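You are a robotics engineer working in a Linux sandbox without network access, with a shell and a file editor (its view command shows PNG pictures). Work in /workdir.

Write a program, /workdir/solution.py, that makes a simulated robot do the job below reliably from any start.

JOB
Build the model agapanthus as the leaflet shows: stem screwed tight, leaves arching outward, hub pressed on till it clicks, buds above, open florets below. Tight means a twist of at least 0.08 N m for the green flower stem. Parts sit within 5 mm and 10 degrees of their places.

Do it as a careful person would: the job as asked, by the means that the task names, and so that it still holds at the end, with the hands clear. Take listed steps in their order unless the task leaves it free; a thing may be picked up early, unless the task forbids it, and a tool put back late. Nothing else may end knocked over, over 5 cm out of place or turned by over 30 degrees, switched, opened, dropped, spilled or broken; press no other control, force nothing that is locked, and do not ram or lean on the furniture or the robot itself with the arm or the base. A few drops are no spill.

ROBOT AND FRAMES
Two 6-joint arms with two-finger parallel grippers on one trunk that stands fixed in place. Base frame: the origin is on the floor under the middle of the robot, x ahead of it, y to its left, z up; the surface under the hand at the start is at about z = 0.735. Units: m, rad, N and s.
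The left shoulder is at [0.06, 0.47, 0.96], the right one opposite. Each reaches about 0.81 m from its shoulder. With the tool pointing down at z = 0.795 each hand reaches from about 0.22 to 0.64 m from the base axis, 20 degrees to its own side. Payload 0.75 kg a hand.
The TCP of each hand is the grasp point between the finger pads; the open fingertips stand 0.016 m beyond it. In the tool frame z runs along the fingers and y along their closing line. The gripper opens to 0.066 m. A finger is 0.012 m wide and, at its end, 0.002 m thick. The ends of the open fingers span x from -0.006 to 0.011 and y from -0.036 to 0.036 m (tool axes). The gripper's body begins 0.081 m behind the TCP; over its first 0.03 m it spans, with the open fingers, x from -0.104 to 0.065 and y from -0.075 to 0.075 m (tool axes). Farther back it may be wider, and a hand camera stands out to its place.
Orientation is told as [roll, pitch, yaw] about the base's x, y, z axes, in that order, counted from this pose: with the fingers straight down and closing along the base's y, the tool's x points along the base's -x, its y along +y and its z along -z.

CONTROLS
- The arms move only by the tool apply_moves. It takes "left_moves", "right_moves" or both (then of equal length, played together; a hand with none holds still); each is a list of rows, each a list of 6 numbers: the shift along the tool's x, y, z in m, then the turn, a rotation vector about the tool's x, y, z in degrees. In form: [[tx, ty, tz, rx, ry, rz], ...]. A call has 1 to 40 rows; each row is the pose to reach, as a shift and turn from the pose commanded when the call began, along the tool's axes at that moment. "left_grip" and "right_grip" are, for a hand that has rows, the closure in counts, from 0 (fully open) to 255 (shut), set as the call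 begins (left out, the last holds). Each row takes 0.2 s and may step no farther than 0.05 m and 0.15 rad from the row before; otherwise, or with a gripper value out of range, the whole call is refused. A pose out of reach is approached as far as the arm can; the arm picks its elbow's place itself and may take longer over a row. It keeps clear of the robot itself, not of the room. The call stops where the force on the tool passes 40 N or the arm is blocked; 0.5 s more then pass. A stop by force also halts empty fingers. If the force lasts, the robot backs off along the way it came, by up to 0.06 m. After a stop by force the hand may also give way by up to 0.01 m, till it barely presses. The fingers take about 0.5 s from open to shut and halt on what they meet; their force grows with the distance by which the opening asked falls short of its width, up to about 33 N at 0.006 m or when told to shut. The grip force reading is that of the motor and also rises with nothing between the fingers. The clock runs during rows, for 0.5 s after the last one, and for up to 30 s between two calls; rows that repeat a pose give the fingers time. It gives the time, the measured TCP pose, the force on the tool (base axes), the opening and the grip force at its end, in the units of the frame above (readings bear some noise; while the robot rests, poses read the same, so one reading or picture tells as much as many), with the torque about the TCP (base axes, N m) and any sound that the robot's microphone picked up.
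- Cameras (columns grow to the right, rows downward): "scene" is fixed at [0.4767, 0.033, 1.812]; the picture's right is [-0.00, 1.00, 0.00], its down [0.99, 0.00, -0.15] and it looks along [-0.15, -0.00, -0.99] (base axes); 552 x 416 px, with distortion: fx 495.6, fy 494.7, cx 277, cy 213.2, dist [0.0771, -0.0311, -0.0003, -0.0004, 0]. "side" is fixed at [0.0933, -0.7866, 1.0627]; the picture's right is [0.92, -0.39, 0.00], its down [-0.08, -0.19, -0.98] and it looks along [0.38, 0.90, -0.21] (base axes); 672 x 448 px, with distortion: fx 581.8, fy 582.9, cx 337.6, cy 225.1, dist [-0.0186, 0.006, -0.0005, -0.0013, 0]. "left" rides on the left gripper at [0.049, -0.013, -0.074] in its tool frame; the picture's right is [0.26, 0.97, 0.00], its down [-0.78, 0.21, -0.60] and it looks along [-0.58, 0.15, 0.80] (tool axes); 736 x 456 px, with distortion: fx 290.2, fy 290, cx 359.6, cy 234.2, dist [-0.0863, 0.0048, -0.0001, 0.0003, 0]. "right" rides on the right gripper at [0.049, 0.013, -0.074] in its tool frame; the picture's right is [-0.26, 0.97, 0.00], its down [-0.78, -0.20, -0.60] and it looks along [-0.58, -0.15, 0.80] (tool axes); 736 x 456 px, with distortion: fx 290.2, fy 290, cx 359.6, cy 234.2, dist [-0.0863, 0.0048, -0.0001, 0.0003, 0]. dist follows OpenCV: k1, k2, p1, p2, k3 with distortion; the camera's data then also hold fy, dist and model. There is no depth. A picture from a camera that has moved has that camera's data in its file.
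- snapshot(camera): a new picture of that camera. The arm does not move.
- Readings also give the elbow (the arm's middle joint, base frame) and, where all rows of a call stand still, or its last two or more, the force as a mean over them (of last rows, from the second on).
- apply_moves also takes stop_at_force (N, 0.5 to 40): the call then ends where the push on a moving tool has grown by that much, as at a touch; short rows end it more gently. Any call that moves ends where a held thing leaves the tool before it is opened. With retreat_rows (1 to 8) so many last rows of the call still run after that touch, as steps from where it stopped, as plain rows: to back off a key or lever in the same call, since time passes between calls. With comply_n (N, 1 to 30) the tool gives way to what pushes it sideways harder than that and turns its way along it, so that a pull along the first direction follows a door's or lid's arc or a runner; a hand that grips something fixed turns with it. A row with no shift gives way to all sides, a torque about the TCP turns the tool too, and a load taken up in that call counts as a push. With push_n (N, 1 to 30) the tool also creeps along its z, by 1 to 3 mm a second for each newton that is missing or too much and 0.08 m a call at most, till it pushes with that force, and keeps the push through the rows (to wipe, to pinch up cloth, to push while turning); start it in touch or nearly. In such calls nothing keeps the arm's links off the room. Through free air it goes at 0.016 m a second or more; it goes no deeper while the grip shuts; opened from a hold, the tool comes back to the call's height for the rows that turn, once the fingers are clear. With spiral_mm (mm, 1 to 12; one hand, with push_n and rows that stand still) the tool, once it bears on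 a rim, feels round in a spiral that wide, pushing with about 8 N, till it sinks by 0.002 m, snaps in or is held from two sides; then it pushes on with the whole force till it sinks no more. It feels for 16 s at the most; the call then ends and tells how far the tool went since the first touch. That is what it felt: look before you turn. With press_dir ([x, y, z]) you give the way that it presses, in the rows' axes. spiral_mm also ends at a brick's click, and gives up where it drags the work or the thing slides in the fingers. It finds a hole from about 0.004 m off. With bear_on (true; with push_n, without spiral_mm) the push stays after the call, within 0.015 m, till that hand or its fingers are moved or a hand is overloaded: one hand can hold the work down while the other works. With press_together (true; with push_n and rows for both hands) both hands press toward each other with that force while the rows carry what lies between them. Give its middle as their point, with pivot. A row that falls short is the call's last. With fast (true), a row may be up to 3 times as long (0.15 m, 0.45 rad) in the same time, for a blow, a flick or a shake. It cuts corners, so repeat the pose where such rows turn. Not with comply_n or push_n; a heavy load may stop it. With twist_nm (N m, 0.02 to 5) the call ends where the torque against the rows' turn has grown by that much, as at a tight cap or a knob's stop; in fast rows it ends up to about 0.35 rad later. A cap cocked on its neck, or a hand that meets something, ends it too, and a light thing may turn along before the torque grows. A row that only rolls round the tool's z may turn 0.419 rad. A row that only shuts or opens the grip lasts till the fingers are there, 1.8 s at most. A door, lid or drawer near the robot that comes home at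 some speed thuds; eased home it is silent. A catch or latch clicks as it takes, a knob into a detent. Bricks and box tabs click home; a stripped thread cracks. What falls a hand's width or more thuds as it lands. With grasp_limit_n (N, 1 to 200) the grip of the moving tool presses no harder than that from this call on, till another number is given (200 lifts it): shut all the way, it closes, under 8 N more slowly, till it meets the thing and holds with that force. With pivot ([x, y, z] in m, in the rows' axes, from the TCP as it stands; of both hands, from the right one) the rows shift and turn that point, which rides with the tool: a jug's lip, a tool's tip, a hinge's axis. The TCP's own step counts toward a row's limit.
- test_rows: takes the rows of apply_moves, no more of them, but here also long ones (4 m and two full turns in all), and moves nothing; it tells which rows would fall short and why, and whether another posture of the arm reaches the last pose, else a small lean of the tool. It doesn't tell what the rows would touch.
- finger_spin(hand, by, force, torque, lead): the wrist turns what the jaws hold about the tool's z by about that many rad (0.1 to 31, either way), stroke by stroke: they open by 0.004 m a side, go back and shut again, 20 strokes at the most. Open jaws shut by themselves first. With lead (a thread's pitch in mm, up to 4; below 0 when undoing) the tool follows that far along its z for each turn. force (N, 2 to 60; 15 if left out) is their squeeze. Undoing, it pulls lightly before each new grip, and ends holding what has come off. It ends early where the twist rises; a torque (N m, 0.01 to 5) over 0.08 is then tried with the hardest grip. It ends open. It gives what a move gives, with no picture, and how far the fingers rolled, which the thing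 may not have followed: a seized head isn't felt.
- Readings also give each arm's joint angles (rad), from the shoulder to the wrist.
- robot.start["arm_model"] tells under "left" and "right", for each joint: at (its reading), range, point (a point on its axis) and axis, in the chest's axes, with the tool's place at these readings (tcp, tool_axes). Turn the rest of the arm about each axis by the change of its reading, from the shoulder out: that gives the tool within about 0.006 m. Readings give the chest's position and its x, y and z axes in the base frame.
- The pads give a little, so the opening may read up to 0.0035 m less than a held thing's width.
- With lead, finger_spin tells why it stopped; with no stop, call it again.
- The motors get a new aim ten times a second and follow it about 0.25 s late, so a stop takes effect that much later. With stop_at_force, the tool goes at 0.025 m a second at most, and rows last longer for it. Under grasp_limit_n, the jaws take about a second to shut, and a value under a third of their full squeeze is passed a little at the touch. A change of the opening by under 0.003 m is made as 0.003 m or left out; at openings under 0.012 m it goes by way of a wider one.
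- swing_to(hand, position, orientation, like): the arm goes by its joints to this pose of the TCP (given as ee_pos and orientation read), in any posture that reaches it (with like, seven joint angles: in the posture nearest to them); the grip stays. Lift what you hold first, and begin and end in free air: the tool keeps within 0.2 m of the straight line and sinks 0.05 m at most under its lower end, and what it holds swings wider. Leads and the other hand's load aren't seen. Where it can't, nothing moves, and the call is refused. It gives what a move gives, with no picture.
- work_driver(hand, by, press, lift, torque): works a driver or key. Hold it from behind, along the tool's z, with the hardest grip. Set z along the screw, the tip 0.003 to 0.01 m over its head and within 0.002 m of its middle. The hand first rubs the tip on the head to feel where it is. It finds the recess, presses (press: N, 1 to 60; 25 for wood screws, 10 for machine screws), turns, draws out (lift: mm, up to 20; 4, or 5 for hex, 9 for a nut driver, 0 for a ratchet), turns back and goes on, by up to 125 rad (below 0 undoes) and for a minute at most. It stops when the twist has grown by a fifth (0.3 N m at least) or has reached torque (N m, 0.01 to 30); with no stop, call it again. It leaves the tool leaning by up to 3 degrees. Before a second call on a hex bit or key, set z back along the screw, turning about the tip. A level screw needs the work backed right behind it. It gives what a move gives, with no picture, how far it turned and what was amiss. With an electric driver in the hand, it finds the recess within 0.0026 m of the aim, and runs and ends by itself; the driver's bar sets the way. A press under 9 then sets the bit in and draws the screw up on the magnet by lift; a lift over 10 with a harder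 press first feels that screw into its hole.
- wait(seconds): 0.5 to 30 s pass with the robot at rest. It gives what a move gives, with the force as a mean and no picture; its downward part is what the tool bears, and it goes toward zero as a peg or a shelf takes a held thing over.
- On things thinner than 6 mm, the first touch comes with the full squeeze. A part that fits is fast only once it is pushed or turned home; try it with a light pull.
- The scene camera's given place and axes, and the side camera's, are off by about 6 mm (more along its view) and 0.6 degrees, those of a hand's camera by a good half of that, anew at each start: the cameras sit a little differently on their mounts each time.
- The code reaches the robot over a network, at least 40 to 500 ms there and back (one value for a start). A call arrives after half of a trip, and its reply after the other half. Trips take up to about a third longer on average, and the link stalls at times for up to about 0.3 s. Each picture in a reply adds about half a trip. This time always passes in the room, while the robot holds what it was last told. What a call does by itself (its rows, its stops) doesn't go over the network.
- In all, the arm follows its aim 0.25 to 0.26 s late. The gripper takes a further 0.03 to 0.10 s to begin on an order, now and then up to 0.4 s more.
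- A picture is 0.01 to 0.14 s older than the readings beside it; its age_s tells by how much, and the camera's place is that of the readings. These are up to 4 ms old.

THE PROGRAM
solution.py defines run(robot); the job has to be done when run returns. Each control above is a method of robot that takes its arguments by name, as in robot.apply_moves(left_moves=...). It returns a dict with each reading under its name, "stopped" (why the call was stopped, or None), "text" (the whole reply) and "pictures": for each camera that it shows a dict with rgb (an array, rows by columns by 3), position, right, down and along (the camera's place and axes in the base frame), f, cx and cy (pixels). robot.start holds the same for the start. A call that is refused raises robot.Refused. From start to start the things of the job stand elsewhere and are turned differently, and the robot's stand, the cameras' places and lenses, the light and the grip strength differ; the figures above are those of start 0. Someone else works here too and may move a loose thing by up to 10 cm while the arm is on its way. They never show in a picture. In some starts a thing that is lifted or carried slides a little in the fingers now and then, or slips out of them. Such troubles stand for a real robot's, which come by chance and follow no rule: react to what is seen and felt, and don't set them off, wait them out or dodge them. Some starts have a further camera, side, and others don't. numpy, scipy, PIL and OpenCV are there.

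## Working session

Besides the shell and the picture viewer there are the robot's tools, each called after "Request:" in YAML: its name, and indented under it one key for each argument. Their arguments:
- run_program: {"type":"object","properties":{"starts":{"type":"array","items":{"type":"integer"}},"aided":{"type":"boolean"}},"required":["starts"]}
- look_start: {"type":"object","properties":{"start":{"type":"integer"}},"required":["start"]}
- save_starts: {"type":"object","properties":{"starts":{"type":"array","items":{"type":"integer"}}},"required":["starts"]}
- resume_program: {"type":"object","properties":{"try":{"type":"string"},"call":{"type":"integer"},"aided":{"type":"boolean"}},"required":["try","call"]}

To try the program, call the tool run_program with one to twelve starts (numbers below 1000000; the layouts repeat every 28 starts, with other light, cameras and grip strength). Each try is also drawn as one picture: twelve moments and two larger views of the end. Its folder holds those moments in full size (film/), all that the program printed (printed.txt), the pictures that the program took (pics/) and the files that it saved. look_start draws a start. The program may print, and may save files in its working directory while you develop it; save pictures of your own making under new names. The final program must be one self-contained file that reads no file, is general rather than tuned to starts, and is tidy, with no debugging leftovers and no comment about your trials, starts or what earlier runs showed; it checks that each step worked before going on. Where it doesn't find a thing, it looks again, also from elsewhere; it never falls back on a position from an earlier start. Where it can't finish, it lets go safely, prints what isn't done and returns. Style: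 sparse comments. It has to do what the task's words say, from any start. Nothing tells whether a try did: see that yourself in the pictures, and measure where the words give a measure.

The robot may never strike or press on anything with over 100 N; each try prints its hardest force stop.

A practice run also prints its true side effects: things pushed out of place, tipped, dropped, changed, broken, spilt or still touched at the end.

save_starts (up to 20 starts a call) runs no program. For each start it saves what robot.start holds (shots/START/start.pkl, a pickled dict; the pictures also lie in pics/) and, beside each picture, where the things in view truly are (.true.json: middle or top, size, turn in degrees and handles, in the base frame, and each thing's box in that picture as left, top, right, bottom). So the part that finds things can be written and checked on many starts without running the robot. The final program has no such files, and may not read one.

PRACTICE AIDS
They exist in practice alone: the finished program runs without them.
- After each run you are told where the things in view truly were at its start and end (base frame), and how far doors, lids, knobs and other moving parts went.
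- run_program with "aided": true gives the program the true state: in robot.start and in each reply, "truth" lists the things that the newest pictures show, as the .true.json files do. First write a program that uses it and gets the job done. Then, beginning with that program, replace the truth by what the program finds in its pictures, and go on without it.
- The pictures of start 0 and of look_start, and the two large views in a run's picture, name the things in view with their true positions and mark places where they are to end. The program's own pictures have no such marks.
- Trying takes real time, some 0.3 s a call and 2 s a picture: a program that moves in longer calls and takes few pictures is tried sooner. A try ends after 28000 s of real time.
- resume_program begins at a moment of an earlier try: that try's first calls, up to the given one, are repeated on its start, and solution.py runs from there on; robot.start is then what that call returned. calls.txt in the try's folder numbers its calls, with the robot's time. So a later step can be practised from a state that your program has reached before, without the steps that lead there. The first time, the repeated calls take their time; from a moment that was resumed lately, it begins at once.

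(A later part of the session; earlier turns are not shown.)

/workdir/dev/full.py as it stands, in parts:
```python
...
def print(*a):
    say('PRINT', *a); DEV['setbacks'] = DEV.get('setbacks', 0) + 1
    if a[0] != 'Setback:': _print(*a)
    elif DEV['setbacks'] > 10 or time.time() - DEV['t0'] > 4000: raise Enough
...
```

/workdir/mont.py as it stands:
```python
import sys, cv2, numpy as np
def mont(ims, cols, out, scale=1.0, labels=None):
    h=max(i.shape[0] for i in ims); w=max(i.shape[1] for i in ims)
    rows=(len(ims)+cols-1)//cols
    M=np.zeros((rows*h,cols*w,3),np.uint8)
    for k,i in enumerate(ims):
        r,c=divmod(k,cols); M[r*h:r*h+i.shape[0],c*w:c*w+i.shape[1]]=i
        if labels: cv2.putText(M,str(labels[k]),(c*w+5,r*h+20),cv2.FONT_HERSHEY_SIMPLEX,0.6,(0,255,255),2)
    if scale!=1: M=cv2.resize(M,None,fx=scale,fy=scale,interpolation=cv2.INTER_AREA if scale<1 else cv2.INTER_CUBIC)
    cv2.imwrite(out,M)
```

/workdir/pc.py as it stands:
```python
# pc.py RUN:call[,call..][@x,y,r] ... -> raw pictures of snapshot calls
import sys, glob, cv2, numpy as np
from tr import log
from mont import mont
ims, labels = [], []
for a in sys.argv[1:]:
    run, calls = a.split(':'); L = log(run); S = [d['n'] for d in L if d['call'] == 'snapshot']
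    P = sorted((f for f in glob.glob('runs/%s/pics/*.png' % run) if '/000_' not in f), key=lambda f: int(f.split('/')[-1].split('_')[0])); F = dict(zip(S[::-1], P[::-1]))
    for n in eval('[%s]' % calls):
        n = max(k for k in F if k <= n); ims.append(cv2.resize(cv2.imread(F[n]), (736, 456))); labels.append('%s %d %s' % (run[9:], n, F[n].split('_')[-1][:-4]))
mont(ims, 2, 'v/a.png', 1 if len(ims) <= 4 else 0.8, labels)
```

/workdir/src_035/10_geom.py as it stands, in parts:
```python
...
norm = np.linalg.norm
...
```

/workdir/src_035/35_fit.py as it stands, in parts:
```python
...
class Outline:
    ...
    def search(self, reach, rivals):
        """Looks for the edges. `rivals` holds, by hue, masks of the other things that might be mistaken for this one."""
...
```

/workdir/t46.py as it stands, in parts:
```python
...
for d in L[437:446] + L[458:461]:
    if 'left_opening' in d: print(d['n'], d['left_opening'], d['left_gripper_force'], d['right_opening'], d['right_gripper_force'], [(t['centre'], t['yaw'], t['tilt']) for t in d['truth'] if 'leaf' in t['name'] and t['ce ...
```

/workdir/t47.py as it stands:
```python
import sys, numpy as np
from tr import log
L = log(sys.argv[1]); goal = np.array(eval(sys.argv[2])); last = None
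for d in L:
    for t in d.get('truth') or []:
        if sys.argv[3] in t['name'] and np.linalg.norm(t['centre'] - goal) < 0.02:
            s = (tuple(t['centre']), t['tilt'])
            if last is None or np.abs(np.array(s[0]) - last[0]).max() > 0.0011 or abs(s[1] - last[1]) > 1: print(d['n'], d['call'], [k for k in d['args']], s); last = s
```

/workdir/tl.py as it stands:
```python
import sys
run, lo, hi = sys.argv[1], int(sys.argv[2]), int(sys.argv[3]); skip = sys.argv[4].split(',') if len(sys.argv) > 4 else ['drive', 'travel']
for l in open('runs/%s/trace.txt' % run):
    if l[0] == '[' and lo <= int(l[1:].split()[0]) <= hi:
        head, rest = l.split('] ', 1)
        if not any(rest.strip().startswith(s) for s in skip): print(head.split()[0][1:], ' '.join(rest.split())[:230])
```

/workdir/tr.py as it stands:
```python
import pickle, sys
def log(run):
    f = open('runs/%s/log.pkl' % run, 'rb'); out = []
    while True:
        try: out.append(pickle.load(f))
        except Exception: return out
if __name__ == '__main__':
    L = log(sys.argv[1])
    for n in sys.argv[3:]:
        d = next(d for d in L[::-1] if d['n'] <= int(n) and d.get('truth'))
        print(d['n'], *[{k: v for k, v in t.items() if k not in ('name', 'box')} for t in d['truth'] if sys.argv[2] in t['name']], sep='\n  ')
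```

View /workdir/v/a.png

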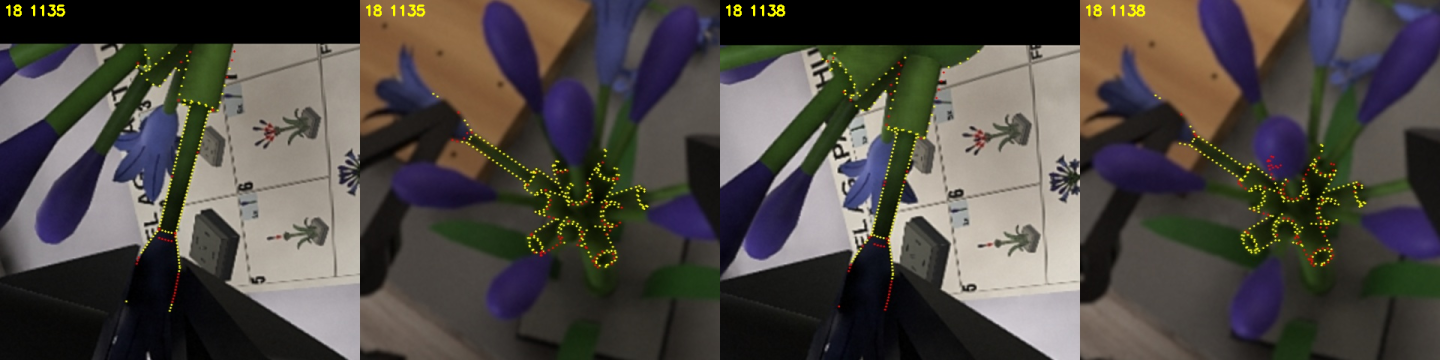

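```bash
cd /workdir && cat hit.py; python hit.py 035_start18 left 1132 1135 1136 1139 | cut -c1-300; python hit.py 035_start18 right 1135 | cut -c1-300; cat > t48.py <<'EOF'
import sys, numpy as np
from tr import log
L = log(sys.argv[1])
for d in L[int(sys.argv[2]) - 1:int(sys.argv[3])]:
    print(d['n'], d['call'][:5], d.get('left_force', ''), *['%s%d,%d,%d/%d' % (t['name'].split()[-1][0], *np.rint(np.array(t['centre']) * 1e3), t['tilt']) for t in d['truth'] if t['centre'][2] > 0.9 or 'plinth' in t['name']])
EOF
python t48.py 035_start18 1128 1141
```

```text
# hit.py RUN hand calls : nearest things per arm part
from rp import *
run,hand=sys.argv[1:3]; F=Fake(run)
for n in map(int,sys.argv[3:]):
    b=ck(run,n); b.body.read(F.L[n]); a=b.arms[hand]; print(n,'q',a.q,'f',a.force,a.torque,'\n',a.tool[:3].round(3))
    C={t.kind.name+str(i):cKDTree(carry(t.T,t.mesh.skin)) for i,t in enumerate(b.place.things) if not t.holder}; C['stand']=cKDTree(STAND.skin); C['other']=cKDTree(a.other.cloud())
    for name,(m,T) in zip('f+ f- palm upper fore wrist'.split(),a.meshes(a.q)):
        X=carry(T,m.skin); D={k:c.query(X)[0] for k,c in C.items()}; print(' ',name,[(k,round(D[k].min()*1e3),(carry(inv(a.tool),X[D[k].argmin()])*1e3).round().tolist()) for k in sorted(D,key=lambda k:D[k].min())[:2]])
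1128 snaps  p353,92,761/0 b325,84,980/36 b368,118,980/37 b356,90,989/6 b334,114,980/36 b383,84,979/39 b355,62,979/39 f397,109,958/69 f381,55,959/67 f351,152,968/62
1129 snaps  p353,92,761/0 b325,84,980/36 b368,118,980/37 b356,90,989/6 b334,114,980/36 b383,84,979/39 b355,62,979/39 f397,109,958/69 f381,55,959/67 f351,152,968/62
1130 apply [0.2, 3.1, 2.4] p353,92,761/0 b324,84,979/38 b368,118,979/38 b355,90,989/6 b333,115,980/37 b383,84,979/40 b354,62,979/39 f396,108,958/68 f380,55,958/68 f350,146,966/63
1131 snaps  p353,92,761/0 b324,84,979/38 b368,118,979/38 b355,90,989/6 b333,115,980/37 b383,84,979/40 b354,62,979/39 f396,108,958/68 f380,55,958/68 f351,146,966/63
1132 snaps  p353,92,761/0 b324,84,979/38 b368,118,979/38 b355,90,989/6 b333,115,980/37 b383,84,979/40 b355,62,979/39 f396,108,958/68 f380,55,958/68 f351,146,966/63
1133 apply [-1.1, 3.3, 1.8] p353,92,761/0 b324,84,979/38 b369,118,979/39 b351,96,989/8 b334,116,979/38 b383,84,979/39 b354,62,979/39 f397,109,958/69 f381,55,958/68 f351,142,963/63
1134 snaps  p353,92,761/0 b324,83,979/38 b369,118,979/39 b351,96,989/8 b334,116,979/38 b383,84,979/39 b354,62,979/39 f397,109,958/69 f381,55,958/68 f351,142,963/63
1135 snaps  p353,92,761/0 b327,84,981/32 b369,117,980/37 b356,93,989/5 b334,115,980/37 b380,84,981/33 b353,64,981/33 f397,107,959/66 f381,55,958/69 f351,142,963/63
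1136 apply [-0.7, 4.3, 2.4] p353,92,761/0 b325,80,979/39 b370,118,979/39 b351,90,989/6 b335,117,979/40 b381,82,980/37 b352,62,979/37 f401,112,956/77 f381,55,958/69 f351,137,961/63
1137 snaps  p353,92,761/0 b325,80,979/39 b370,118,979/39 b351,90,989/6 b335,117,979/40 b381,82,980/37 b352,62,979/37 f401,112,956/77 f381,55,958/69 f351,137,961/63
1138 snaps  p353,92,761/0 b325,80,979/39 b370,118,979/39 b351,90,989/6 b335,117,979/40 b381,82,980/37 b352,62,979/37 f401,112,956/77 f381,55,958/69 f351,137,961/63
1139 apply [-0.6, 2.0, 1.9] p353,92,761/0 b325,85,980/35 b372,116,980/37 b351,90,989/6 b335,117,979/39 b382,86,980/37 b355,62,979/38 f402,109,958/73 f381,55,958/69 f351,139,958/69
1140 apply [1.0, -1.3, 1.8] p353,92,761/0 b325,85,980/36 b372,116,980/37 b351,90,989/6 b335,117,979/39 b382,86,980/37 b355,62,979/38 f402,110,957/73 f381,55,958/69 f351,139,958/69
1141 snaps  p353,92,761/0 b325,85,980/36 b372,116,980/37 b351,90,989/6 b335,117,979/39 b382,86,980/37 b355,62,979/38 f402,110,957/73 f381,55,958/69 f351,139,958/69Traceback (most recent call last):
  File "/workdir/hit.py", line 5, in <module>
    b=ck(run,n); b.body.read(F.L[n]); a=b.arms[hand]; print(n,'q',a.q,'f',a.force,a.torque,'\n',a.tool[:3].round(3))
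                 ~~~~~~~~~~~^^^^^^^^
  File "src/50_motion.py", line 178, in read
    arm.q, arm.opening = read_joints(reply, hand), reply[hand + '_opening']
                         ~~~~~~~~~~~^^^^^^^^^^^^^
  File "src/10_geom.py", line 192, in read_joints
    return sharpened(hand, np.delete(reply[hand + '_joint angles'], 2), read_pose(reply, hand))
                                     ~~~~~^^^^^^^^^^^^^^^^^^^^^^^^
KeyError: 'left_joint angles'
Traceback (most recent call last):
  File "/workdir/hit.py", line 5, in <module>
    b=ck(run,n); b.body.read(F.L[n]); a=b.arms[hand]; print(n,'q',a.q,'f',a.force,a.torque,'\n',a.tool[:3].round(3))
                 ~~~~~~~~~~~^^^^^^^^
  File "src/50_motion.py", line 178, in read
    arm.q, arm.opening = read_joints(reply, hand), reply[hand + '_opening']
                         ~~~~~~~~~~~^^^^^^^^^^^^^
  File "src/10_geom.py", line 192, in read_joints
    return sharpened(hand, np.delete(reply[hand + '_joint angles'], 2), read_pose(reply, hand))
                                     ~~~~~^^^^^^^^^^^^^^^^^^^^^^^^
KeyError: 'left_joint angles'
```

```bash
cd /workdir; cat > t49.py <<'EOF'
import sys, glob, numpy as np
from tr import log
for run in sorted(glob.glob('runs/03[345]_*')):
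    home, ev = {}, {}; P = None
    for d in log(run[5:]):
        T = d.get('truth') or []
        P = next((np.r_[t['centre'][:2], 0.9365] for t in T if 'plinth' in t['name']), P)
        for t in T:
            if ('floret' in t['name'] or 'bud' in t['name']) and P is not None:
                v = t['centre'] - P; r = np.linalg.norm(v) * 1e3 - (52.6 if 'bud' in t['name'] else 51.2)
                if r > 14 or v[2] < 0.005: continue
                u = v / np.linalg.norm(v); k = next((k for k in home if np.array(k) @ u > 0.96), None)
                if k is None and abs(r) < 1 and t['tilt'] in (4, 5, 6, 7, 37, 38, 39, 67, 68, 69): home[tuple(u)] = d['n']
                if k and r > 1.8: ev.setdefault((t['name'][-3:], home[k]), []).append((d['n'], round(r, 1)))
    print(run[5:], *['%s@%d: %d-%d max %.1f;' % (*k, e[0][0], e[-1][0], max(r for _, r in e)) for k, e in ev.items()])
EOF
python t49.py; cat t36.py; cat src/35_fit.py
```

```text
033_start0 bud@711: 1105-1110 max 3.9; bud@600: 1105-1110 max 4.2; ret@934: 1105-1257 max 4.9; bud@640: 1108-1110 max 2.8; ret@878: 1108-1188 max 2.5;
033_start12
033_start14
033_start2
033_start5
033_start7
033_start8
033_start9
034_start1
034_start11 bud@794: 1337-1337 max 2.2;
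034_start15
034_start16
034_start2
034_start3
034_start4
034_start6
035_start17 ret@831: 1127-1135 max 12.3;
035_start18 ret@1028: 1136-1267 max 4.9;
035_start19
035_start20 ret@895: 951-993 max 2.2;
035_start21
035_start22
035_start23
035_start24
from rp import *
run=sys.argv[1]; F=Fake(run); n=max(F.L); b=ck(run,n)
S=[k for k in F.L if F.L[k]['call']=='snapshot' and F.L[k]['args']['camera'] in HANDS][-4:]
views=[w for k in S for w in F.look(b.body,k)]
b.place.close_ups=lambda *a,**k: []
b.handler.measure({b.plinth: STANDING}, views)
for seat in b.seats:
    if seat.part: t=time.time(); print(seat.name,b.handler.sits(seat,seat.part,views),(np.array(seat.offset(seat.part.T))*[1e3,1e3,57.3]).round(1),round(time.time()-t,1))


# ------------------------------------------------- fitting shapes to edges

def hidden(eye, X, blockers):
    """Which points X lie behind one of the (mesh, pose) pairs as seen from the eye."""
    covered = np.zeros(len(X), bool)
    for mesh, T in blockers:
        rays, origin = (X - eye) @ T[:3, :3], carry(inv(T), eye)
        middle, length = mesh.middle - origin, norm(rays, axis=1)
        nearest = rays * np.clip(rays @ middle / length ** 2, 0, 1)[:, None]
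        test = np.nonzero(~covered & (norm(nearest - middle, axis=1) < mesh.radius))[0]
        if not len(test):
            continue
        corners = mesh.triangles - origin
        planes = np.cross(corners, np.roll(corners, -1, 1))
        volume = np.sum(planes[:, 0] * corners[:, 2], 1)
        planes, volume = planes[volume < 0].astype(np.float32), volume[volume < 0].astype(np.float32)
        short = (rays[test] * (1 - 0.001 / length[test, None])).astype(np.float32)
        a, b, c = (short @ planes[:, k].T for k in range(3))
        covered[test] = ((a <= 0) & (b <= 0) & (c <= 0) & (a + b + c < volume)).any(1)
    return covered


class Outline:
    """Samples on the edges of a thing that a view should show, and the edges found across them."""

    def __init__(self, thing, view, blockers, rivals, reach):
        self.thing, self.view = thing, view
        mesh, T = thing.mesh, thing.seen_in(view)
        eye = carry(inv(T), view.T[:3, 3])
        facing = np.sum(mesh.normals * (eye - mesh.ends[:, :1]), 2) > 0
        rim = facing[:, 0] != facing[:, 1]
        edge = np.nonzero(rim | (mesh.sharp & facing[:, 0] & (reach <= 3)))[0]
        length = angle(mesh.ends[edge, 0] - eye, mesh.ends[edge, 1] - eye) * view.focal[0] + 1e-9
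        total = np.cumsum(length)
        marks = np.arange(0.5, length.sum(), max(2.5, length.sum() / 700))
        k = np.searchsorted(total, marks)
        edge, share = edge[k], ((total[k] - marks) / length[k])[:, None]
        X = mesh.ends[edge, 0] * share + mesh.ends[edge, 1] * (1 - share)
        along = unit(mesh.ends[edge, 1] - mesh.ends[edge, 0])
        out = unit(np.cross(along, X - eye))
        out *= np.where(np.sum(out * mesh.normals[edge].sum(1), 1) < 0, -1, 1)[:, None]
        uv = view.project(carry(T, X))
        across = unit(view.project(carry(T, X + 1e-4 * along)) - uv)[:, ::-1] * [1, -1]
        across *= np.where(np.sum(across * (view.project(carry(T, X + 1e-4 * out)) - uv), 1) < 0, -1, 1)[:, None]
        keep = np.nonzero(((uv > 4) & (uv < view.size - 5)).all(1))[0]
        keep = keep[~hidden(view.T[:3, 3], carry(T, (X + 1.5e-4 * out)[keep]), blockers)]
        self.X, self.uv, self.across = X[keep], uv[keep], across[keep]
        self.tones, self.rim = mesh.tones[edge[keep]], rim[edge[keep]]
        beside = self.X + 2.0 * out[keep] * norm(self.X - eye, axis=1, keepdims=True) / view.focal[0]
        self.border = self.rim & ~hidden(view.T[:3, 3], carry(T, eye + 4 * (beside - eye)), [(mesh, T)])
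        self.weight = self.offset = self.strength = np.zeros(len(keep))
        if len(keep) >= 4:
            self.search(reach, rivals)

    def search(self, reach, rivals):
        """Looks for the edges. `rivals` holds, by hue, masks of the other things that might be mistaken for this one."""
        steps = np.arange(-reach - 3, reach + 4)
        line = self.uv[:, None] + steps[:, None] * self.across[:, None]
        aside = 0.8 * self.across[:, None, ::-1] * [1, -1]
        image = self.view.rgb.astype(np.float32)
        colour = sum(cv2.remap(image, (line + k * aside).astype(np.float32), None, cv2.INTER_CUBIC,
                               borderMode=cv2.BORDER_REPLICATE) for k in (-1, 0, 1)) / 3
        change = colour[:, 2:] - colour[:, :-2]
        slope = norm(change, axis=2)
        before, here, after = slope[:, 1:-3], slope[:, 2:-2], slope[:, 3:-1]
        peak = (here > before) & (here >= after)
        place = steps[3:-3] + np.where(peak, 0.5 * (before - after) / np.minimum(before - 2 * here + after, -1e-6), 0)
        like, rival = np.zeros((2, *colour.shape[:2]))
        for tone in set(self.tones):
            some = self.tones == tone
            like[some] = 1.0 if tone == 'hole' else tint(colour[some], tone)
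            rival[some] = self.view.at(rivals[tone], line[some]) if tone in rivals else 0
        inner, outer = np.maximum(like[:, 1:-5], like[:, 2:-4]), np.minimum(like[:, 5:-1], like[:, 6:])
        vivid = (self.border & np.isin(self.tones, (*HUES, 'wood', 'black')))[:, None]
        contrast = here / (0.12 * colour[:, 3:-3].mean(2) + 7)
        score = peak * ramp(contrast, 0.3, 2.0) ** 0.7 * inner * (1 - 0.7 * vivid * np.abs(outer - rival[:, :-6]))
        dark = np.isin(self.tones, ('hole', 'black')) & self.rim
        score[dark] *= change[dark, 2:-2].sum(2) > 0
        shifts = grid(*[np.arange(-reach, reach + 1)] * 2) if reach > 3 else np.zeros((1, 2))
        shifts = shifts[norm(shifts, axis=1) <= reach]
        soft = ndimage.grey_dilation(score, structure=np.array([[-0.3, 0, -0.3]]))
        self.border &= ~rival[:, reach:reach + 6].any(1)
        sure = np.where(self.border | dark, 1.0, 0.4)
        rows = np.arange(len(score))
        votes = sure @ soft[rows[:, None], np.rint(self.across @ shifts.T).astype(int) + reach]
        common = self.across @ shifts[np.argmax(votes * (1 - 0.15 * norm(shifts, axis=1) / reach))]
        best = np.argmax(score / (1 + ((place - common[:, None]) / (0.8 + 0.25 * reach)) ** 2), 1)
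        self.offset, self.strength = place[rows, best], score[rows, best]
        self.weight = self.strength * sure

    def misses(self):
        X = carry(self.thing.seen_in(self.view), self.X)
        return X, np.sum((self.view.project(X) - self.uv) * self.across, 1) - self.offset

    def tally(self):
        """How many samples of the outer contour lie on an edge, and how many there are."""
        counted = self.border | (self.tones == 'hole') & self.rim
        return np.sum(counted & (self.strength > 0.12) & (np.abs(self.misses()[1]) < 1.3)), counted.sum()


def fit(rig, spreads, views, others, reaches=(10, 5, 3, 2), learn=False, guides=()):
    """Moves things, and slightly the cameras, till their outlines lie on the pictures' edges.

    `spreads` maps each thing to how far it may be from its present pose. `guides` ride on those things and help
    where these are out of sight. Returns each thing's outlines.
    """
    things = list(spreads)
    holders = [thing.holder for thing in things if thing.holder]
    stations = list(dict.fromkeys(view.stations[name] for view in views for name in [view.name] + holders))
    column = {item: 6 * k + np.arange(6) for k, item in enumerate(stations + things)}
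    carrier = {part: thing for thing in things for part in thing.stack if part is thing or part in guides}
    before = {thing: thing.T for thing in things}
    present = dict.fromkeys(things + list(others))
    rivals = {(view, thing): {hue: view.silhouettes([(t.mesh, t.seen_in(view)) for t in present if t is not thing], hue)
                              for hue in thing.kind.mesh.probes} for view in views for thing in carrier}
    for reach in reaches:
        outlines = []
        for view in views:
            blockers = [(t.mesh, t.seen_in(view)) for t in present]
            blockers += [(mesh, station.T @ T) for mesh, station, T in view.robot]
            outlines += [Outline(thing, view, blockers, rivals[view, thing], reach) for thing in carrier]
        for scale in (0.6, 0.35, 0.25):
            H, g = np.zeros((6 * len(column),) * 2), np.zeros(6 * len(column))
            for line in outlines:
                view, thing = line.view, carrier[line.thing]
                X, miss = line.misses()
                uv = view.project(X)
                pull = np.stack([np.sum((view.project(X + 1e-5 * e) - uv) * line.across, 1) for e in np.eye(3)], 1) / 1e-5

                def about(T, R=np.eye(3)):
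                    return np.c_[np.cross(X - T[:3, 3], pull) @ R, pull @ R]

                J, at = [-about(view.T), about(thing.seen_in(view))], [column[view.station], column[thing]]
                if thing.holder:
                    hand = view.stations[thing.holder]
                    J[1:] = about(thing.seen_in(view), hand.tool[:3, :3]), about(hand.T)
                    at.append(column[hand])
                J, at = np.concatenate(J, 1), np.concatenate(at)
                weight = line.weight * (1 if line.thing is thing else 0.03) / (1 + (miss / (0.2 + scale * reach)) ** 2) ** 1.5
                np.add.at(H, np.ix_(at, at), J.T @ (J * weight[:, None]))
                np.add.at(g, at, J.T @ (miss * weight))
            for thing in things:
                at, weight = column[thing], np.asarray(spreads[thing], float) ** -2
                H[at, at] += weight
                g[at] += weight * twist_to(before[thing], thing.T)
                if thing.kind.round:
                    H[np.ix_(at[:3], at[:3])] += 1e6 * np.outer(thing.T[:3, 2], thing.T[:3, 2])
            change = rig.step(stations, H, g, learn)
            for thing in things:
                thing.move(nudged(thing.T, change[column[thing]]), things)
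    return {thing: [line for line in outlines if line.thing is thing] for thing in things}


def agreement(outlines):
    found, expected = np.sum([line.tally() for line in outlines], 0)
    return found / (expected + 6)
```

```bash
cd /workdir && python t48.py 035_start17 1118 1143 | grep apply | cut -c1-260 | sed 's/ b[0-9,-]*\// b/g'; grep "INSERT\|HOLDS.*floret\|FORGET\|PRINT" runs/035_start17/trace.txt | tail -14 | cut -c1-120; sed -i "s/d.get('left_force', '')/d.get('left_force', ''), d.get('right_force', '')/" t48.py; python t48.py 033_start0 1098 1113 | grep apply | cut -c1-280 | sed 's/ b[0-9,-]*\// b/g'; python tl.py 033_start0 1095 1113 | cut -c1-130 | grep "sight\|drive"; grep "HOLDS.*floret\|FORGET\|PRINT" runs/033_start0/trace.txt | tail -9 | cut -c1-120
```

```text
1118 apply [-0.2, -2.0, -0.2] p346,-41,761/0 b39 b39 b39 b37 b39 b6 f300,-35,958/69 f379,-73,958/69 f402,-12,971/62 f338,5,958/69 f325,-82,958/68
1121 apply [4.3, -2.6, -2.2] p346,-41,761/0 b39 b39 b39 b37 b39 b6 f300,-35,958/69 f379,-73,958/69 f399,-14,968/61 f338,5,958/69 f325,-82,958/68
1122 apply [-0.5, 0.5, 0.3] p346,-41,761/0 b39 b39 b39 b37 b39 b6 f300,-35,958/69 f379,-73,958/69 f398,-14,969/61 f338,5,958/69 f325,-82,958/68
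1123 apply [3.1, -1.7, -1.8] p346,-41,761/0 b39 b39 b39 b37 b39 b6 f300,-35,958/69 f379,-73,958/69 f398,-14,969/62 f338,5,958/69 f325,-82,958/68
1124 apply [2.7, -1.5, 0.3] p346,-41,761/0 b39 b39 b39 b37 b39 b6 f300,-35,958/69 f379,-73,958/69 f398,-14,969/62 f338,5,958/69 f325,-82,958/68
1127 apply [2.4, -1.0, -1.3] p346,-41,761/0 b39 b39 b39 b37 b39 b6 f300,-35,958/69 f379,-73,958/69 f395,-17,969/62 f338,4,958/69 f325,-83,958/68
1130 apply [2.2, 0.0, 0.1] p346,-41,761/0 b39 b40 b40 b38 b39 b6 f300,-35,958/69 f379,-74,958/69 f394,-17,967/62 f338,4,958/69 f325,-83,958/69
1133 apply [1.6, -2.3, 1.1] p346,-41,761/0 b37 b37 b39 b38 b38 b6 f300,-35,958/69 f379,-73,958/69 f389,-18,963/62 f338,5,958/69 f324,-82,958/68
1136 apply [-3.4, 2.3, 1.6] p346,-41,761/0 b39 b39 b40 b39 b39 b7 f300,-35,958/69 f379,-73,957/70 f386,-21,961/62 f338,5,958/69 f324,-82,958/68
1139 apply [-1.7, 1.3, 1.7] p346,-41,761/0 b36 b37 b38 b36 b37 b6 f300,-35,958/69 f380,-73,958/68 f387,-20,958/68 f338,5,958/69 f324,-82,958/68
1140 apply [2.4, -1.9, 0.2] p346,-41,761/0 b36 b37 b38 b37 b37 b6 f300,-35,958/69 f380,-73,958/68 f387,-20,958/68 f338,5,958/69 f324,-82,958/68
1143 apply [0.1, -0.7, -0.1] p346,-41,761/0 b36 b37 b38 b37 b37 b6 f300,-35,958/69 f380,-73,958/68 f387,-20,958/68 f338,5,958/69 f324,-82,958/68
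[1034 t1670 w2647 c156] INSERT floret right 0.4
[1062 t1710 w2752 c165] HOLDS True floret [ 0.8 -0.3  5.9]
[1080 t1764 w2816 c169] HOLDS True floret [ 0.7 -0.2  6.9]
[1080 t1764 w2816 c169] HOLDS True floret [ 0.7 -0.2  5.7]
[1080 t1764 w2816 c169] HOLDS True floret [ 0.5 -0.1  5.9]
[1080 t1764 w2817 c169] HOLDS True floret [ 0.6 -0.1  7.5]
[1109 t1822 w2912 c176] INSERT floret left 0.4
[1142 t1868 w3034 c182] HOLDS True floret [ 0.7 -0.1  6.3]
[1158 t1906 w3073 c186] HOLDS True floret [ 0.7 -0.1  6. ]
[1158 t1906 w3074 c186] HOLDS True floret [ 1.  -0.5  6.3]
[1158 t1906 w3074 c186] HOLDS True floret [ 0.8 -0.3  5.7]
[1158 t1906 w3074 c186] HOLDS True floret [0.8 0.2 5.9]
[1158 t1906 w3074 c186] HOLDS True floret [0.8 0.2 6.3]
[1160 t1915 w3082 c186] PRINT The agapanthus is built.
1099 apply [0.6, -4.1, -2.6] [0.2, 1.1, 0.4] p354,-32,761/0 b37 b39 b38 b6 b39 b37 f393,-7,958/69 f390,-61,958/69 f334,24,967/63
1100 apply [0.0, -0.5, -0.3] [0.1, 0.3, -1.0] p354,-32,761/0 b37 b39 b38 b6 b39 b37 f393,-7,958/69 f390,-61,958/69 f333,23,967/63
1101 apply [-1.3, -2.1, -1.4] [0.9, 0.4, -0.6] p354,-32,761/0 b37 b39 b38 b6 b39 b37 f393,-7,958/69 f390,-61,958/69 f333,23,968/63
1102 apply [0.1, -2.4, -0.2] [0.1, -0.1, -0.5] p354,-32,761/0 b37 b39 b38 b6 b39 b37 f393,-7,958/69 f390,-61,958/69 f333,23,967/63
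1103 apply [0.6, -1.4, -1.3] [0.7, 0.4, -0.3] p354,-32,761/0 b37 b39 b38 b6 b39 b37 f393,-7,958/69 f390,-61,958/69 f333,24,967/63
1104 apply [-0.2, -2.2, -0.5] [0.3, 0.4, -0.2] p354,-32,761/0 b37 b39 b38 b6 b39 b37 f393,-7,958/69 f390,-61,958/69 f333,24,967/63
1105 apply [-3.2, 8.7, 6.0] [0.9, 0.6, -0.2] p354,-32,762/1 b38 b38 b37 b8 b39 b37 f396,-9,959/69 f392,-64,958/70 f336,20,968/63
1108 apply [-4.4, 10.2, 5.1] [-1.2, 0.1, 0.2] p355,-32,763/2 b38 b38 b37 b8 b40 b37 f399,-11,959/69 f395,-65,958/71 f339,19,969/63
1111 apply [0.7, -4.0, -3.1] [0.6, 0.2, -0.6] p354,-32,761/0 b36 b39 b39 b7 b37 b36 f393,-4,959/67 f391,-62,958/69 f338,24,970/62
1098 sight aside 3.0 over mouth 2.6 turn 2.9
1107 sight aside 1.5 over mouth 1.6 turn 0.7
1110 sight aside 4.8 over mouth 1.9 turn 3.8
1113 sight aside 2.4 over mouth 3.5 turn 2.8
[1198 t1646 w2990 c127] HOLDS True floret [ 0.7 -0.1  6.6]
[1261 t1737 w3173 c132] HOLDS True floret [0.6 0.1 6.5]
[1357 t1900 w3510 c145] HOLDS True floret [0.8 0.1 6.1]
[1366 t1924 w3539 c148] HOLDS True floret [0.6 0.  6.8]
[1366 t1924 w3539 c148] HOLDS True floret [ 0.5 -0.4  6. ]
[1373 t1947 w3561 c149] HOLDS True floret [ 0.6 -0.5  6.6]
[1373 t1947 w3561 c149] HOLDS True floret [ 0.7 -0.2  6.7]
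[1373 t1947 w3562 c149] HOLDS True floret [0.6 0.1 6.8]
[1375 t1956 w3569 c150] PRINT The agapanthus is built.
```

```bash
cd /workdir && python tl.py 035_start17 825 1110 drive,travel,CLOSEUPS | grep "floret\|PRINT" | grep -v "in left\|in right\|confirm True" | cut -c1-130; python t47.py 035_start17 "[0.387, -0.02, 0.958]" floret | cut -c1-100 | tail -14
```

```text
834 HOLDS True floret [ 0.6 -0.2 6.3]
834 POINT floret14_834
834 TAKE floret [345.7 97.5 736.5] z[-0.34 0.92 0.22] yaw -159 right 22 2.2
836 measure [0.86] floret [345.3 97.5 736.5] z[-0.34 0.91 0.22] yaw -158
840 measure [0.9] floret [345.8 97.3 736.1] z[-0.35 0.91 0.23] yaw -158
842 measure [0.91] floret [345.5 97.1 736.5] z[-0.35 0.91 0.22] yaw -158
846 INSERT floret right 1.2
877 HOLDS True floret [0.9 0. 6.7]
877 POINT floret16_877
877 TAKE floret [513.2 217.3 734. ] z[ 0.49 -0.83 0.27] yaw 20 left 5 0.5
879 measure [0.72] floret [512.3 219.5 734.1] z[ 0.48 -0.84 0.25] yaw 20
882 measure [0.76] floret [511.3 219.9 735.2] z[ 0.5 -0.84 0.23] yaw 21
885 measure [0.79] floret [511.3 219.8 735.5] z[ 0.49 -0.84 0.24] yaw 21
890 INSERT floret left 0.5
920 HOLDS True floret [0.7 0.1 6.3]
920 POINT floret13_920
920 TAKE floret [393.4 135.1 735.8] z[0.66 0.72 0.21] yaw 117 left 5 0.5
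923 measure [0.82] floret [393.7 134.2 735.9] z[0.66 0.72 0.22] yaw 117
926 measure [0.87] floret [392.8 134.8 736.9] z[0.66 0.72 0.21] yaw 117
929 measure [0.9] floret [392.6 134.9 736.8] z[0.66 0.72 0.21] yaw 117
935 INSERT floret left 0.5
966 HOLDS True floret [ 0.7 -0.1 6. ]
966 POINT floret12_966
966 TAKE floret [467.8 479.6 738.1] z[-0.93 0.27 0.23] yaw 105 left 19 0.5
970 measure [0.] floret [467.8 479.6 738.1] z[-0.93 0.27 0.23] yaw 105
970 measure [0.] floret [467.8 479.6 738.1] z[-0.93 0.27 0.23] yaw 105
970 PRINT Setback: the floret is not where it should be
981 confirm False 0.0 floret [467.8 479.6 738.1] z[-0.93 0.27 0.23] yaw 105
981 FORGET floret [467.8 479.6 738.1] z[-0.93 0.27 0.23] yaw 105
981 confirm False 0.0 floret [467.8 479.6 738.1] z[-0.93 0.27 0.23] yaw 105
981 ADD floret [377.6 505.5 809.5] z[-0.01 0.02 -1. ] yaw -37
989 HOLDS True floret [ 0.9 -0.1 6.3]
989 HOLDS True floret [ 0.7 -0.2 6.2]
989 confirm False 0.0 floret [358.6 -35.3 944.2] z[0.84 0.4 0.37] yaw 28
995 confirm False 0.0 floret [358.6 -35.3 944.2] z[0.84 0.4 0.37] yaw 28
995 FORGET floret [358.6 -35.3 944.2] z[0.84 0.4 0.37] yaw 28
995 HOLDS True floret [0.7 0.2 7.3]
1007 confirm False 0.2 floret [358.6 -35.3 944.2] z[0.84 0.4 0.37] yaw 28
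1007 ADD floret [ 491.3 -157.7 739.2] z[-0.09 0.98 0.17] yaw 4
1007 POINT floret12_1007
1007 TAKE floret [377.6 505.5 809.5] z[-0.01 0.02 -1. ] yaw -37 left 17 0.1
1009 measure [0.89] floret [377.9 504.8 809.5] z[-0. 0.01 -1. ] yaw -37
1012 measure [0.92] floret [378. 504.8 809.2] z[-0. 0.01 -1. ] yaw -37
1014 measure [0.93] floret [378. 504.8 809. ] z[-0. 0.01 -1. ] yaw -37
1034 INSERT floret right 0.4
1062 HOLDS True floret [ 0.8 -0.3 5.9]
1080 HOLDS True floret [ 0.7 -0.2 6.9]
1080 HOLDS True floret [ 0.7 -0.2 5.7]
1080 HOLDS True floret [ 0.5 -0.1 5.9]
1080 HOLDS True floret [ 0.6 -0.1 7.5]
1080 POINT floret15_1080
1080 TAKE floret [ 491.3 -157.7 739.2] z[-0.09 0.98 0.17] yaw 4 right 28 0.3
1082 measure [0.82] floret [ 490.8 -157.9 739.3] z[-0.09 0.98 0.17] yaw 4
1085 measure [0.88] floret [ 491. -157.9 740. ] z[-0.09 0.98 0.18] yaw 4
1087 measure [0.91] floret [ 490.9 -157.8 740.2] z[-0.09 0.98 0.17] yaw 4
1109 INSERT floret left 0.4
812 apply_moves ['left_moves'] ((0.398, -0.014, 0.97), 62)
819 apply_moves ['left_moves'] ((0.394, -0.016, 0.965), 62)
822 apply_moves ['left_moves'] ((0.39, -0.018, 0.964), 62)
825 apply_moves ['left_moves'] ((0.387, -0.02, 0.962), 62)
831 apply_moves ['left_grip', 'left_moves'] ((0.387, -0.02, 0.958), 68)
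865 apply_moves ['right_moves'] ((0.387, -0.02, 0.957), 70)
868 apply_moves ['right_moves'] ((0.388, -0.021, 0.958), 67)
871 apply_moves ['right_moves'] ((0.388, -0.021, 0.958), 69)
1121 apply_moves ['left_moves'] ((0.399, -0.014, 0.968), 61)
1127 apply_moves ['left_moves'] ((0.395, -0.017, 0.969), 62)
1130 apply_moves ['left_moves'] ((0.394, -0.017, 0.967), 62)
1133 apply_moves ['left_moves'] ((0.389, -0.018, 0.963), 62)
1136 apply_moves ['left_moves'] ((0.386, -0.021, 0.961), 62)
1139 apply_moves ['left_grip', 'left_moves'] ((0.387, -0.02, 0.958), 68)
```

```bash
cd /workdir && cat > mv.py <<'EOF'
# mv.py RUNS: things that moved while no hand held them near
import sys, numpy as np
from tr import log
for run in sys.argv[1:]:
    run = run.rstrip('/').split('/')[-1]; prev = None; tcp = {}; op = {}; out = []
    for d in log(run):
        old = dict(tcp)
        for h in ('left', 'right'):
            if h + '_ee_pos' in d: tcp[h] = np.array(d[h + '_ee_pos']); op[h] = op.get(h, [0])[-1:] + [d[h + '_gripper_force']]
        T = d.get('truth')
        if not T: continue
        if prev and len(prev) == len(T):
            moved = [(a, b) for a, b in zip(prev, T) if np.linalg.norm(np.subtract(a['centre'], b['centre'])) > 0.008]
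            for a, b in moved:
                if not any(max(op[h]) > 1.5 and np.linalg.norm(tcp[h] - b['centre']) < 0.075 for h in tcp):
                    out.append('%d %s %s->%s' % (d['n'], a['name'].split()[-1], a['centre'], np.rint(1e3 * np.subtract(b['centre'], a['centre'])).astype(int).tolist()))
        elif prev: out.append('%d:n%d' % (d['n'], len(T)))
        prev = T
    print(run, *[o for o in out if ':n' not in o][:12], sum(':n' in o for o in out), sep='\n   ')
EOF
python mv.py runs/035_start17
```

```text
035_start17
   82 plinth [0.485, 0.054, 0.761]->[-93, -34, 0]
   802 floret [0.43, 0.489, 0.745]->[-57, 15, 28]
   874 floret [0.388, -0.021, 0.958]->[-6, -7, -168]
   875 floret [0.382, -0.028, 0.79]->[105, -93, -43]
   0
```

```bash
cd /workdir && python tl.py 035_start17 846 877 | cut -c1-150 | tail -22; python t48.py 035_start17 864 877 | grep apply | cut -c1-280 | sed 's/ b[0-9,-]*\// b/g'; python hit.py 035_start17 right 871 874 875 | grep -v "^ \[\|upper\|fore\|wrist" | cut -c1-200; python tl.py 035_start17 790 803 | cut -c1-150; python pc.py 035_start17:872,873,876,877
```

```text
846 INSERT floret right 1.2
849 measure [0.77] hub [347.7 -39.8 908.9] z[ 0.01 -0. 1. ] yaw 171
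853 measure [0.89] floret [54.9 0.3 -0.3] z[-0.96 -0. 0.27] yaw 99 in right
853 measure [0.89 0.76] floret [54.9 0.2 -0.2] z[-0.96 -0. 0.27] yaw 99 in right hub [347.5 -39.9 909. ] z[ 0.01 -0. 1. ] yaw 171
853 sight aside 2.2 over mouth 17.2 turn 0.3
856 measure [0.89 0.75] floret [54.9 0.2 -0.3] z[-0.96 -0. 0.27] yaw 99 in right hub [347.5 -40. 909. ] z[ 0.01 -0. 1. ] yaw 171
856 sight aside 0.6 over mouth 7.9 turn 0.2
864 measure [0.87 0.86] floret [54.9 0.2 -0.3] z[-0.96 -0. 0.27] yaw 99 in right hub [347.5 -40.1 909.3] z[ 0.01 -0. 1. ] yaw 171
864 sight aside 0.1 over mouth 2.1 turn 0.3
867 measure [0.88 0.81] floret [54.6 0.2 -0.2] z[-0.96 -0. 0.28] yaw 99 in right hub [347.7 -39.9 909.6] z[ 0.01 -0. 1. ] yaw 171
867 sight aside 0.5 over mouth -4.0 turn 0.1
870 measure [0.84 0.79] floret [54.5 0.1 -0.6] z[-0.96 0. 0.28] yaw 99 in right hub [347.5 -39.9 909.7] z[ 0.01 -0. 1. ] yaw 171
870 sight aside 0.6 over mouth -8.2 turn 0.2
873 measure [0.84 0.77] floret [54.5 0.1 -1.4] z[-0.96 -0. 0.29] yaw 99 in right hub [347.2 -40.1 909.8] z[ 0.01 -0. 1. ] yaw 171
873 sight aside 0.6 over mouth -13.4 turn 0.9
874 apply_moves {'heard': 'thud'}
875 apply_moves {'heard': 'thud'}
877 CLOSEUPS [ 0.387 -0.078 0.965] []
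877 confirm True 0.85 floret [355.6 -48.5 944.4] z[ 0.69 -0.63 0.36] yaw -46
877 HOLDS True floret [0.9 0. 6.7]
877 POINT floret16_877
877 TAKE floret [513.2 217.3 734. ] z[ 0.49 -0.83 0.27] yaw 20 left 5 0.5
865 apply [-0.6, -1.4, 0.6] [-1.2, -3.3, 1.1] p346,-41,761/0 b39 b37 b38 b38 b39 b6 f384,-79,965/62 f387,-20,957/70
868 apply [0.8, -0.3, 0.2] [-1.5, -3.6, 2.2] p346,-41,761/0 b39 b38 b39 b39 b38 b5 f382,-75,963/62 f388,-21,958/67
871 apply [-1.0, -0.3, -0.8] [-1.6, -3.1, 3.0] p346,-41,761/0 b39 b38 b39 b39 b38 b5 f379,-73,961/62 f388,-21,958/69
874 apply [0.3, -0.3, -0.8] [-1.0, -2.1, 1.9] p346,-41,761/0 b39 b39 b37 b38 b38 b7 f379,-74,958/68
875 apply [-0.6, -0.6, -0.1] [1.2, 1.1, 1.4] p346,-41,761/0 b35 b39 b36 b37 b38 b6 f380,-73,958/68
871 q [ 1.0618  0.5239  2.2378 -2.7722  1.4852 -2.1446] f [-1.6 -3.1  3. ] [-0.04  0.12  0.03] 
  f+ [('bud9', 8, [15.0, 21.0, -13.0]), ('bud13', 27, [10.0, 8.0, 16.0])]
  f- [('hub19', 28, [13.0, -7.0, -4.0]), ('bud9', 33, [13.0, -7.0, -4.0])]
  palm [('leaf6', 13, [29.0, -78.0, -100.0]), ('bud10', 37, [29.0, 78.0, -76.0])]
874 q [ 1.0619  0.5247  2.236  -2.7719  1.4854 -2.1449] f [-1.  -2.1  1.9] [-0.04  0.07  0.02] 
  f+ [('bud9', 3, [15.0, 26.0, -10.0]), ('bud13', 24, [10.0, 14.0, 16.0])]
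  f- [('hub19', 29, [13.0, -13.0, -4.0]), ('bud9', 38, [13.0, -13.0, -4.0])]
  palm [('leaf6', 13, [29.0, -78.0, -100.0]), ('bud10', 37, [29.0, 78.0, -76.0])]
875 q [ 1.1186  0.5709  2.3105 -2.7153  1.602  -2.1137] f [1.2 1.1 1.4] [-0.09  0.1   0.01] 
  f+ [('bud9', 23, [10.0, 14.0, 16.0]), ('hub19', 27, [10.0, 11.0, 16.0])]
  f- [('hub19', 33, [10.0, -11.0, 16.0]), ('leaf6', 35, [25.0, -42.0, -63.0])]
  palm [('leaf6', 11, [29.0, -78.0, -76.0]), ('stand', 68, [22.0, -27.0, -132.0])]
791 measure [0.94] plinth [347.3 -40.5 735.3] z[-0. 0. 1.] yaw -9
791 CLOSEUPS [ 0.347 -0.04 0.833] []
791 confirm True 0.93 stem [347.2 -40.2 775.2] z[ 0. -0. 1.] yaw -9
791 HOLDS True stem [ 0.2 -0.6 0.2]
791 CLOSEUPS [ 0.394 -0.049 0.812] []
791 confirm True 0.96 leaf [378.4 -45.7 759.8] z[ 0.07 -0.01 1. ] yaw -10
791 HOLDS True leaf [ 0.4 -0.3 4.1]
791 CLOSEUPS [0.355 0.007 0.812] []
791 confirm True 0.96 leaf [352.4 -9.1 760. ] z[0.01 0.06 1. ] yaw 81
791 HOLDS True leaf [ 0.3 -0.1 3.5]
791 CLOSEUPS [ 0.3 -0.033 0.812] []
791 confirm True 0.97 leaf [316.2 -35.3 759.8] z[-0.06 0.01 1. ] yaw 171
791 HOLDS True leaf [ 0.5 -0.2 3.6]
791 CLOSEUPS [ 0.339 -0.088 0.812] []
791 confirm True 0.96 leaf [341.9 -71.5 760. ] z[-0.01 -0.07 1. ] yaw -99
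791 HOLDS True leaf [ 0.5 -0.2 4.1]
791 CLOSEUPS [ 0.348 -0.04 0.941] []
791 confirm True 0.91 hub [347.5 -39.9 909.6] z[ 0.01 -0.01 1. ] yaw 172
791 HOLDS True hub [0.4 0.5 1.2]
791 CLOSEUPS [ 0.35 -0.045 1.005] []
791 confirm True 0.83 bud [348.3 -40.4 950.7] z[-0.09 0.04 1. ] yaw 172
791 HOLDS True bud [ 0.6 -0.1 6. ]
791 CLOSEUPS [ 0.312 -0.058 0.992] []
791 confirm True 0.9 bud [341.8 -43.2 949. ] z[-0.55 -0.28 0.79] yaw -153
791 HOLDS True bud [ 0.6 -0. 6.1]
791 CLOSEUPS [ 0.355 -0.081 0.992] []
791 confirm True 0.89 bud [348.8 -46.9 949. ] z[ 0.12 -0.62 0.78] yaw -81
791 HOLDS True bud [0.6 0. 6.5]
791 CLOSEUPS [ 0.389 -0.046 0.992] []
791 confirm True 0.9 bud [354.4 -41.2 948.9] z[ 0.62 -0.08 0.78] yaw -8
791 HOLDS True bud [ 0.5 -0.1 6.4]
791 CLOSEUPS [ 0.366 -0.004 0.993] []
791 confirm True 0.7 bud [350.8 -34.4 948.9] z[0.28 0.55 0.79] yaw 64
791 HOLDS True bud [ 0.8 -0.2 6.1]
791 CLOSEUPS [ 0.318 -0.012 0.992] []
791 confirm True 0.84 bud [342.9 -35.5 949. ] z[-0.47 0.38 0.8 ] yaw 136
791 HOLDS True bud [ 0.6 -0.1 6.4]
791 POINT floret15_791
791 TAKE floret [411.5 491.4 739.4] z[0.88 0.4 0.26] yaw -149 left 5 0.0
793 measure [0.83] floret [412.6 488.3 739.2] z[0.91 0.36 0.22] yaw -148
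796 measure [0.84] floret [412.5 492.6 734.9] z[0.91 0.36 0.22] yaw -148
799 measure [0.82] floret [412.6 492.6 734.9] z[0.91 0.36 0.22] yaw -148
801 grip left 0.011
803 measure [0.93] floret [54.1 0.1 17. ] z[-0.99 -0. -0.17] yaw -46 in left
803 INSERT floret left 0.4
```

```bash
cd /workdir; cat > t50.py <<'EOF'
import sys, glob, re, numpy as np
from collections import Counter, defaultdict
from tr import log
N, J = Counter(), Counter()
for run in sorted(sum((glob.glob('runs/%s_*' % r) for r in sys.argv[1:]), [])):
    L = log(run[5:]); S = {}; kind = None
    for l in open(run + '/trace.txt'):
        if m := re.search(r'INSERT (\w+)', l): kind = m[1]
        if (m := re.match(r'\[(\d+) .*sight aside ([\d.]+) over mouth ([-\d.]+)', l)) and kind in ('bud', 'floret'): S[int(m[1])] = kind, float(m[2]), float(m[3])
    def cb(n): return next((np.array(t['centre']) for t in L[n - 1]['truth'] if 'bud' in t['name'] and abs(t['centre'][2] - .989) < .003 and t['tilt'] < 10), np.zeros(3))
    for n, (kind, aside, h) in S.items():
        if h > 0 or not cb(n - 3).any(): continue
        key = kind, 'step', int(h // 4 * 4) if h > -12 else round(h * 2) / 2; N[key] += 1; J[key] += np.linalg.norm(cb(n) - cb(n - 3)) > 0.0025
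        if n < len(L) and any('grip' in k for k in L[n]['args']):
            for key in (kind, 'open', round(h * 2) / 2), (kind, 'open aside', round(aside * 2.5) / 2.5): N[key] += 1; J[key] += np.linalg.norm(cb(n + 1) - cb(n)) > 0.0025
print('; '.join('%s %s %s: %d/%d' % (*k, J[k], N[k]) for k in sorted(N)))
EOF
python t50.py 033 034 035
```

```text
bud open -14.0: 6/12; bud open -13.5: 31/78; bud open -13.0: 11/31; bud open -12.5: 4/9; bud open aside 0.0: 4/15; bud open aside 0.4: 19/60; bud open aside 0.8: 26/51; bud open aside 1.2: 2/3; bud open aside 1.6: 1/1; bud step -14.0: 1/12; bud step -13.5: 12/78; bud step -13.0: 7/31; bud step -12.5: 4/21; bud step -12: 51/118; bud step -8: 32/90; bud step -4: 10/89; floret open -14.0: 11/40; floret open -13.5: 17/41; floret open -13.0: 9/24; floret open -12.5: 3/10; floret open aside 0.0: 3/12; floret open aside 0.4: 17/51; floret open aside 0.8: 17/46; floret open aside 1.2: 2/3; floret open aside 1.6: 0/2; floret open aside 2.0: 1/1; floret step -14.0: 8/40; floret step -13.5: 12/41; floret step -13.0: 6/24; floret step -12.5: 5/18; floret step -12: 29/115; floret step -8: 20/87; floret step -4: 7/110; floret step 0: 0/1
```

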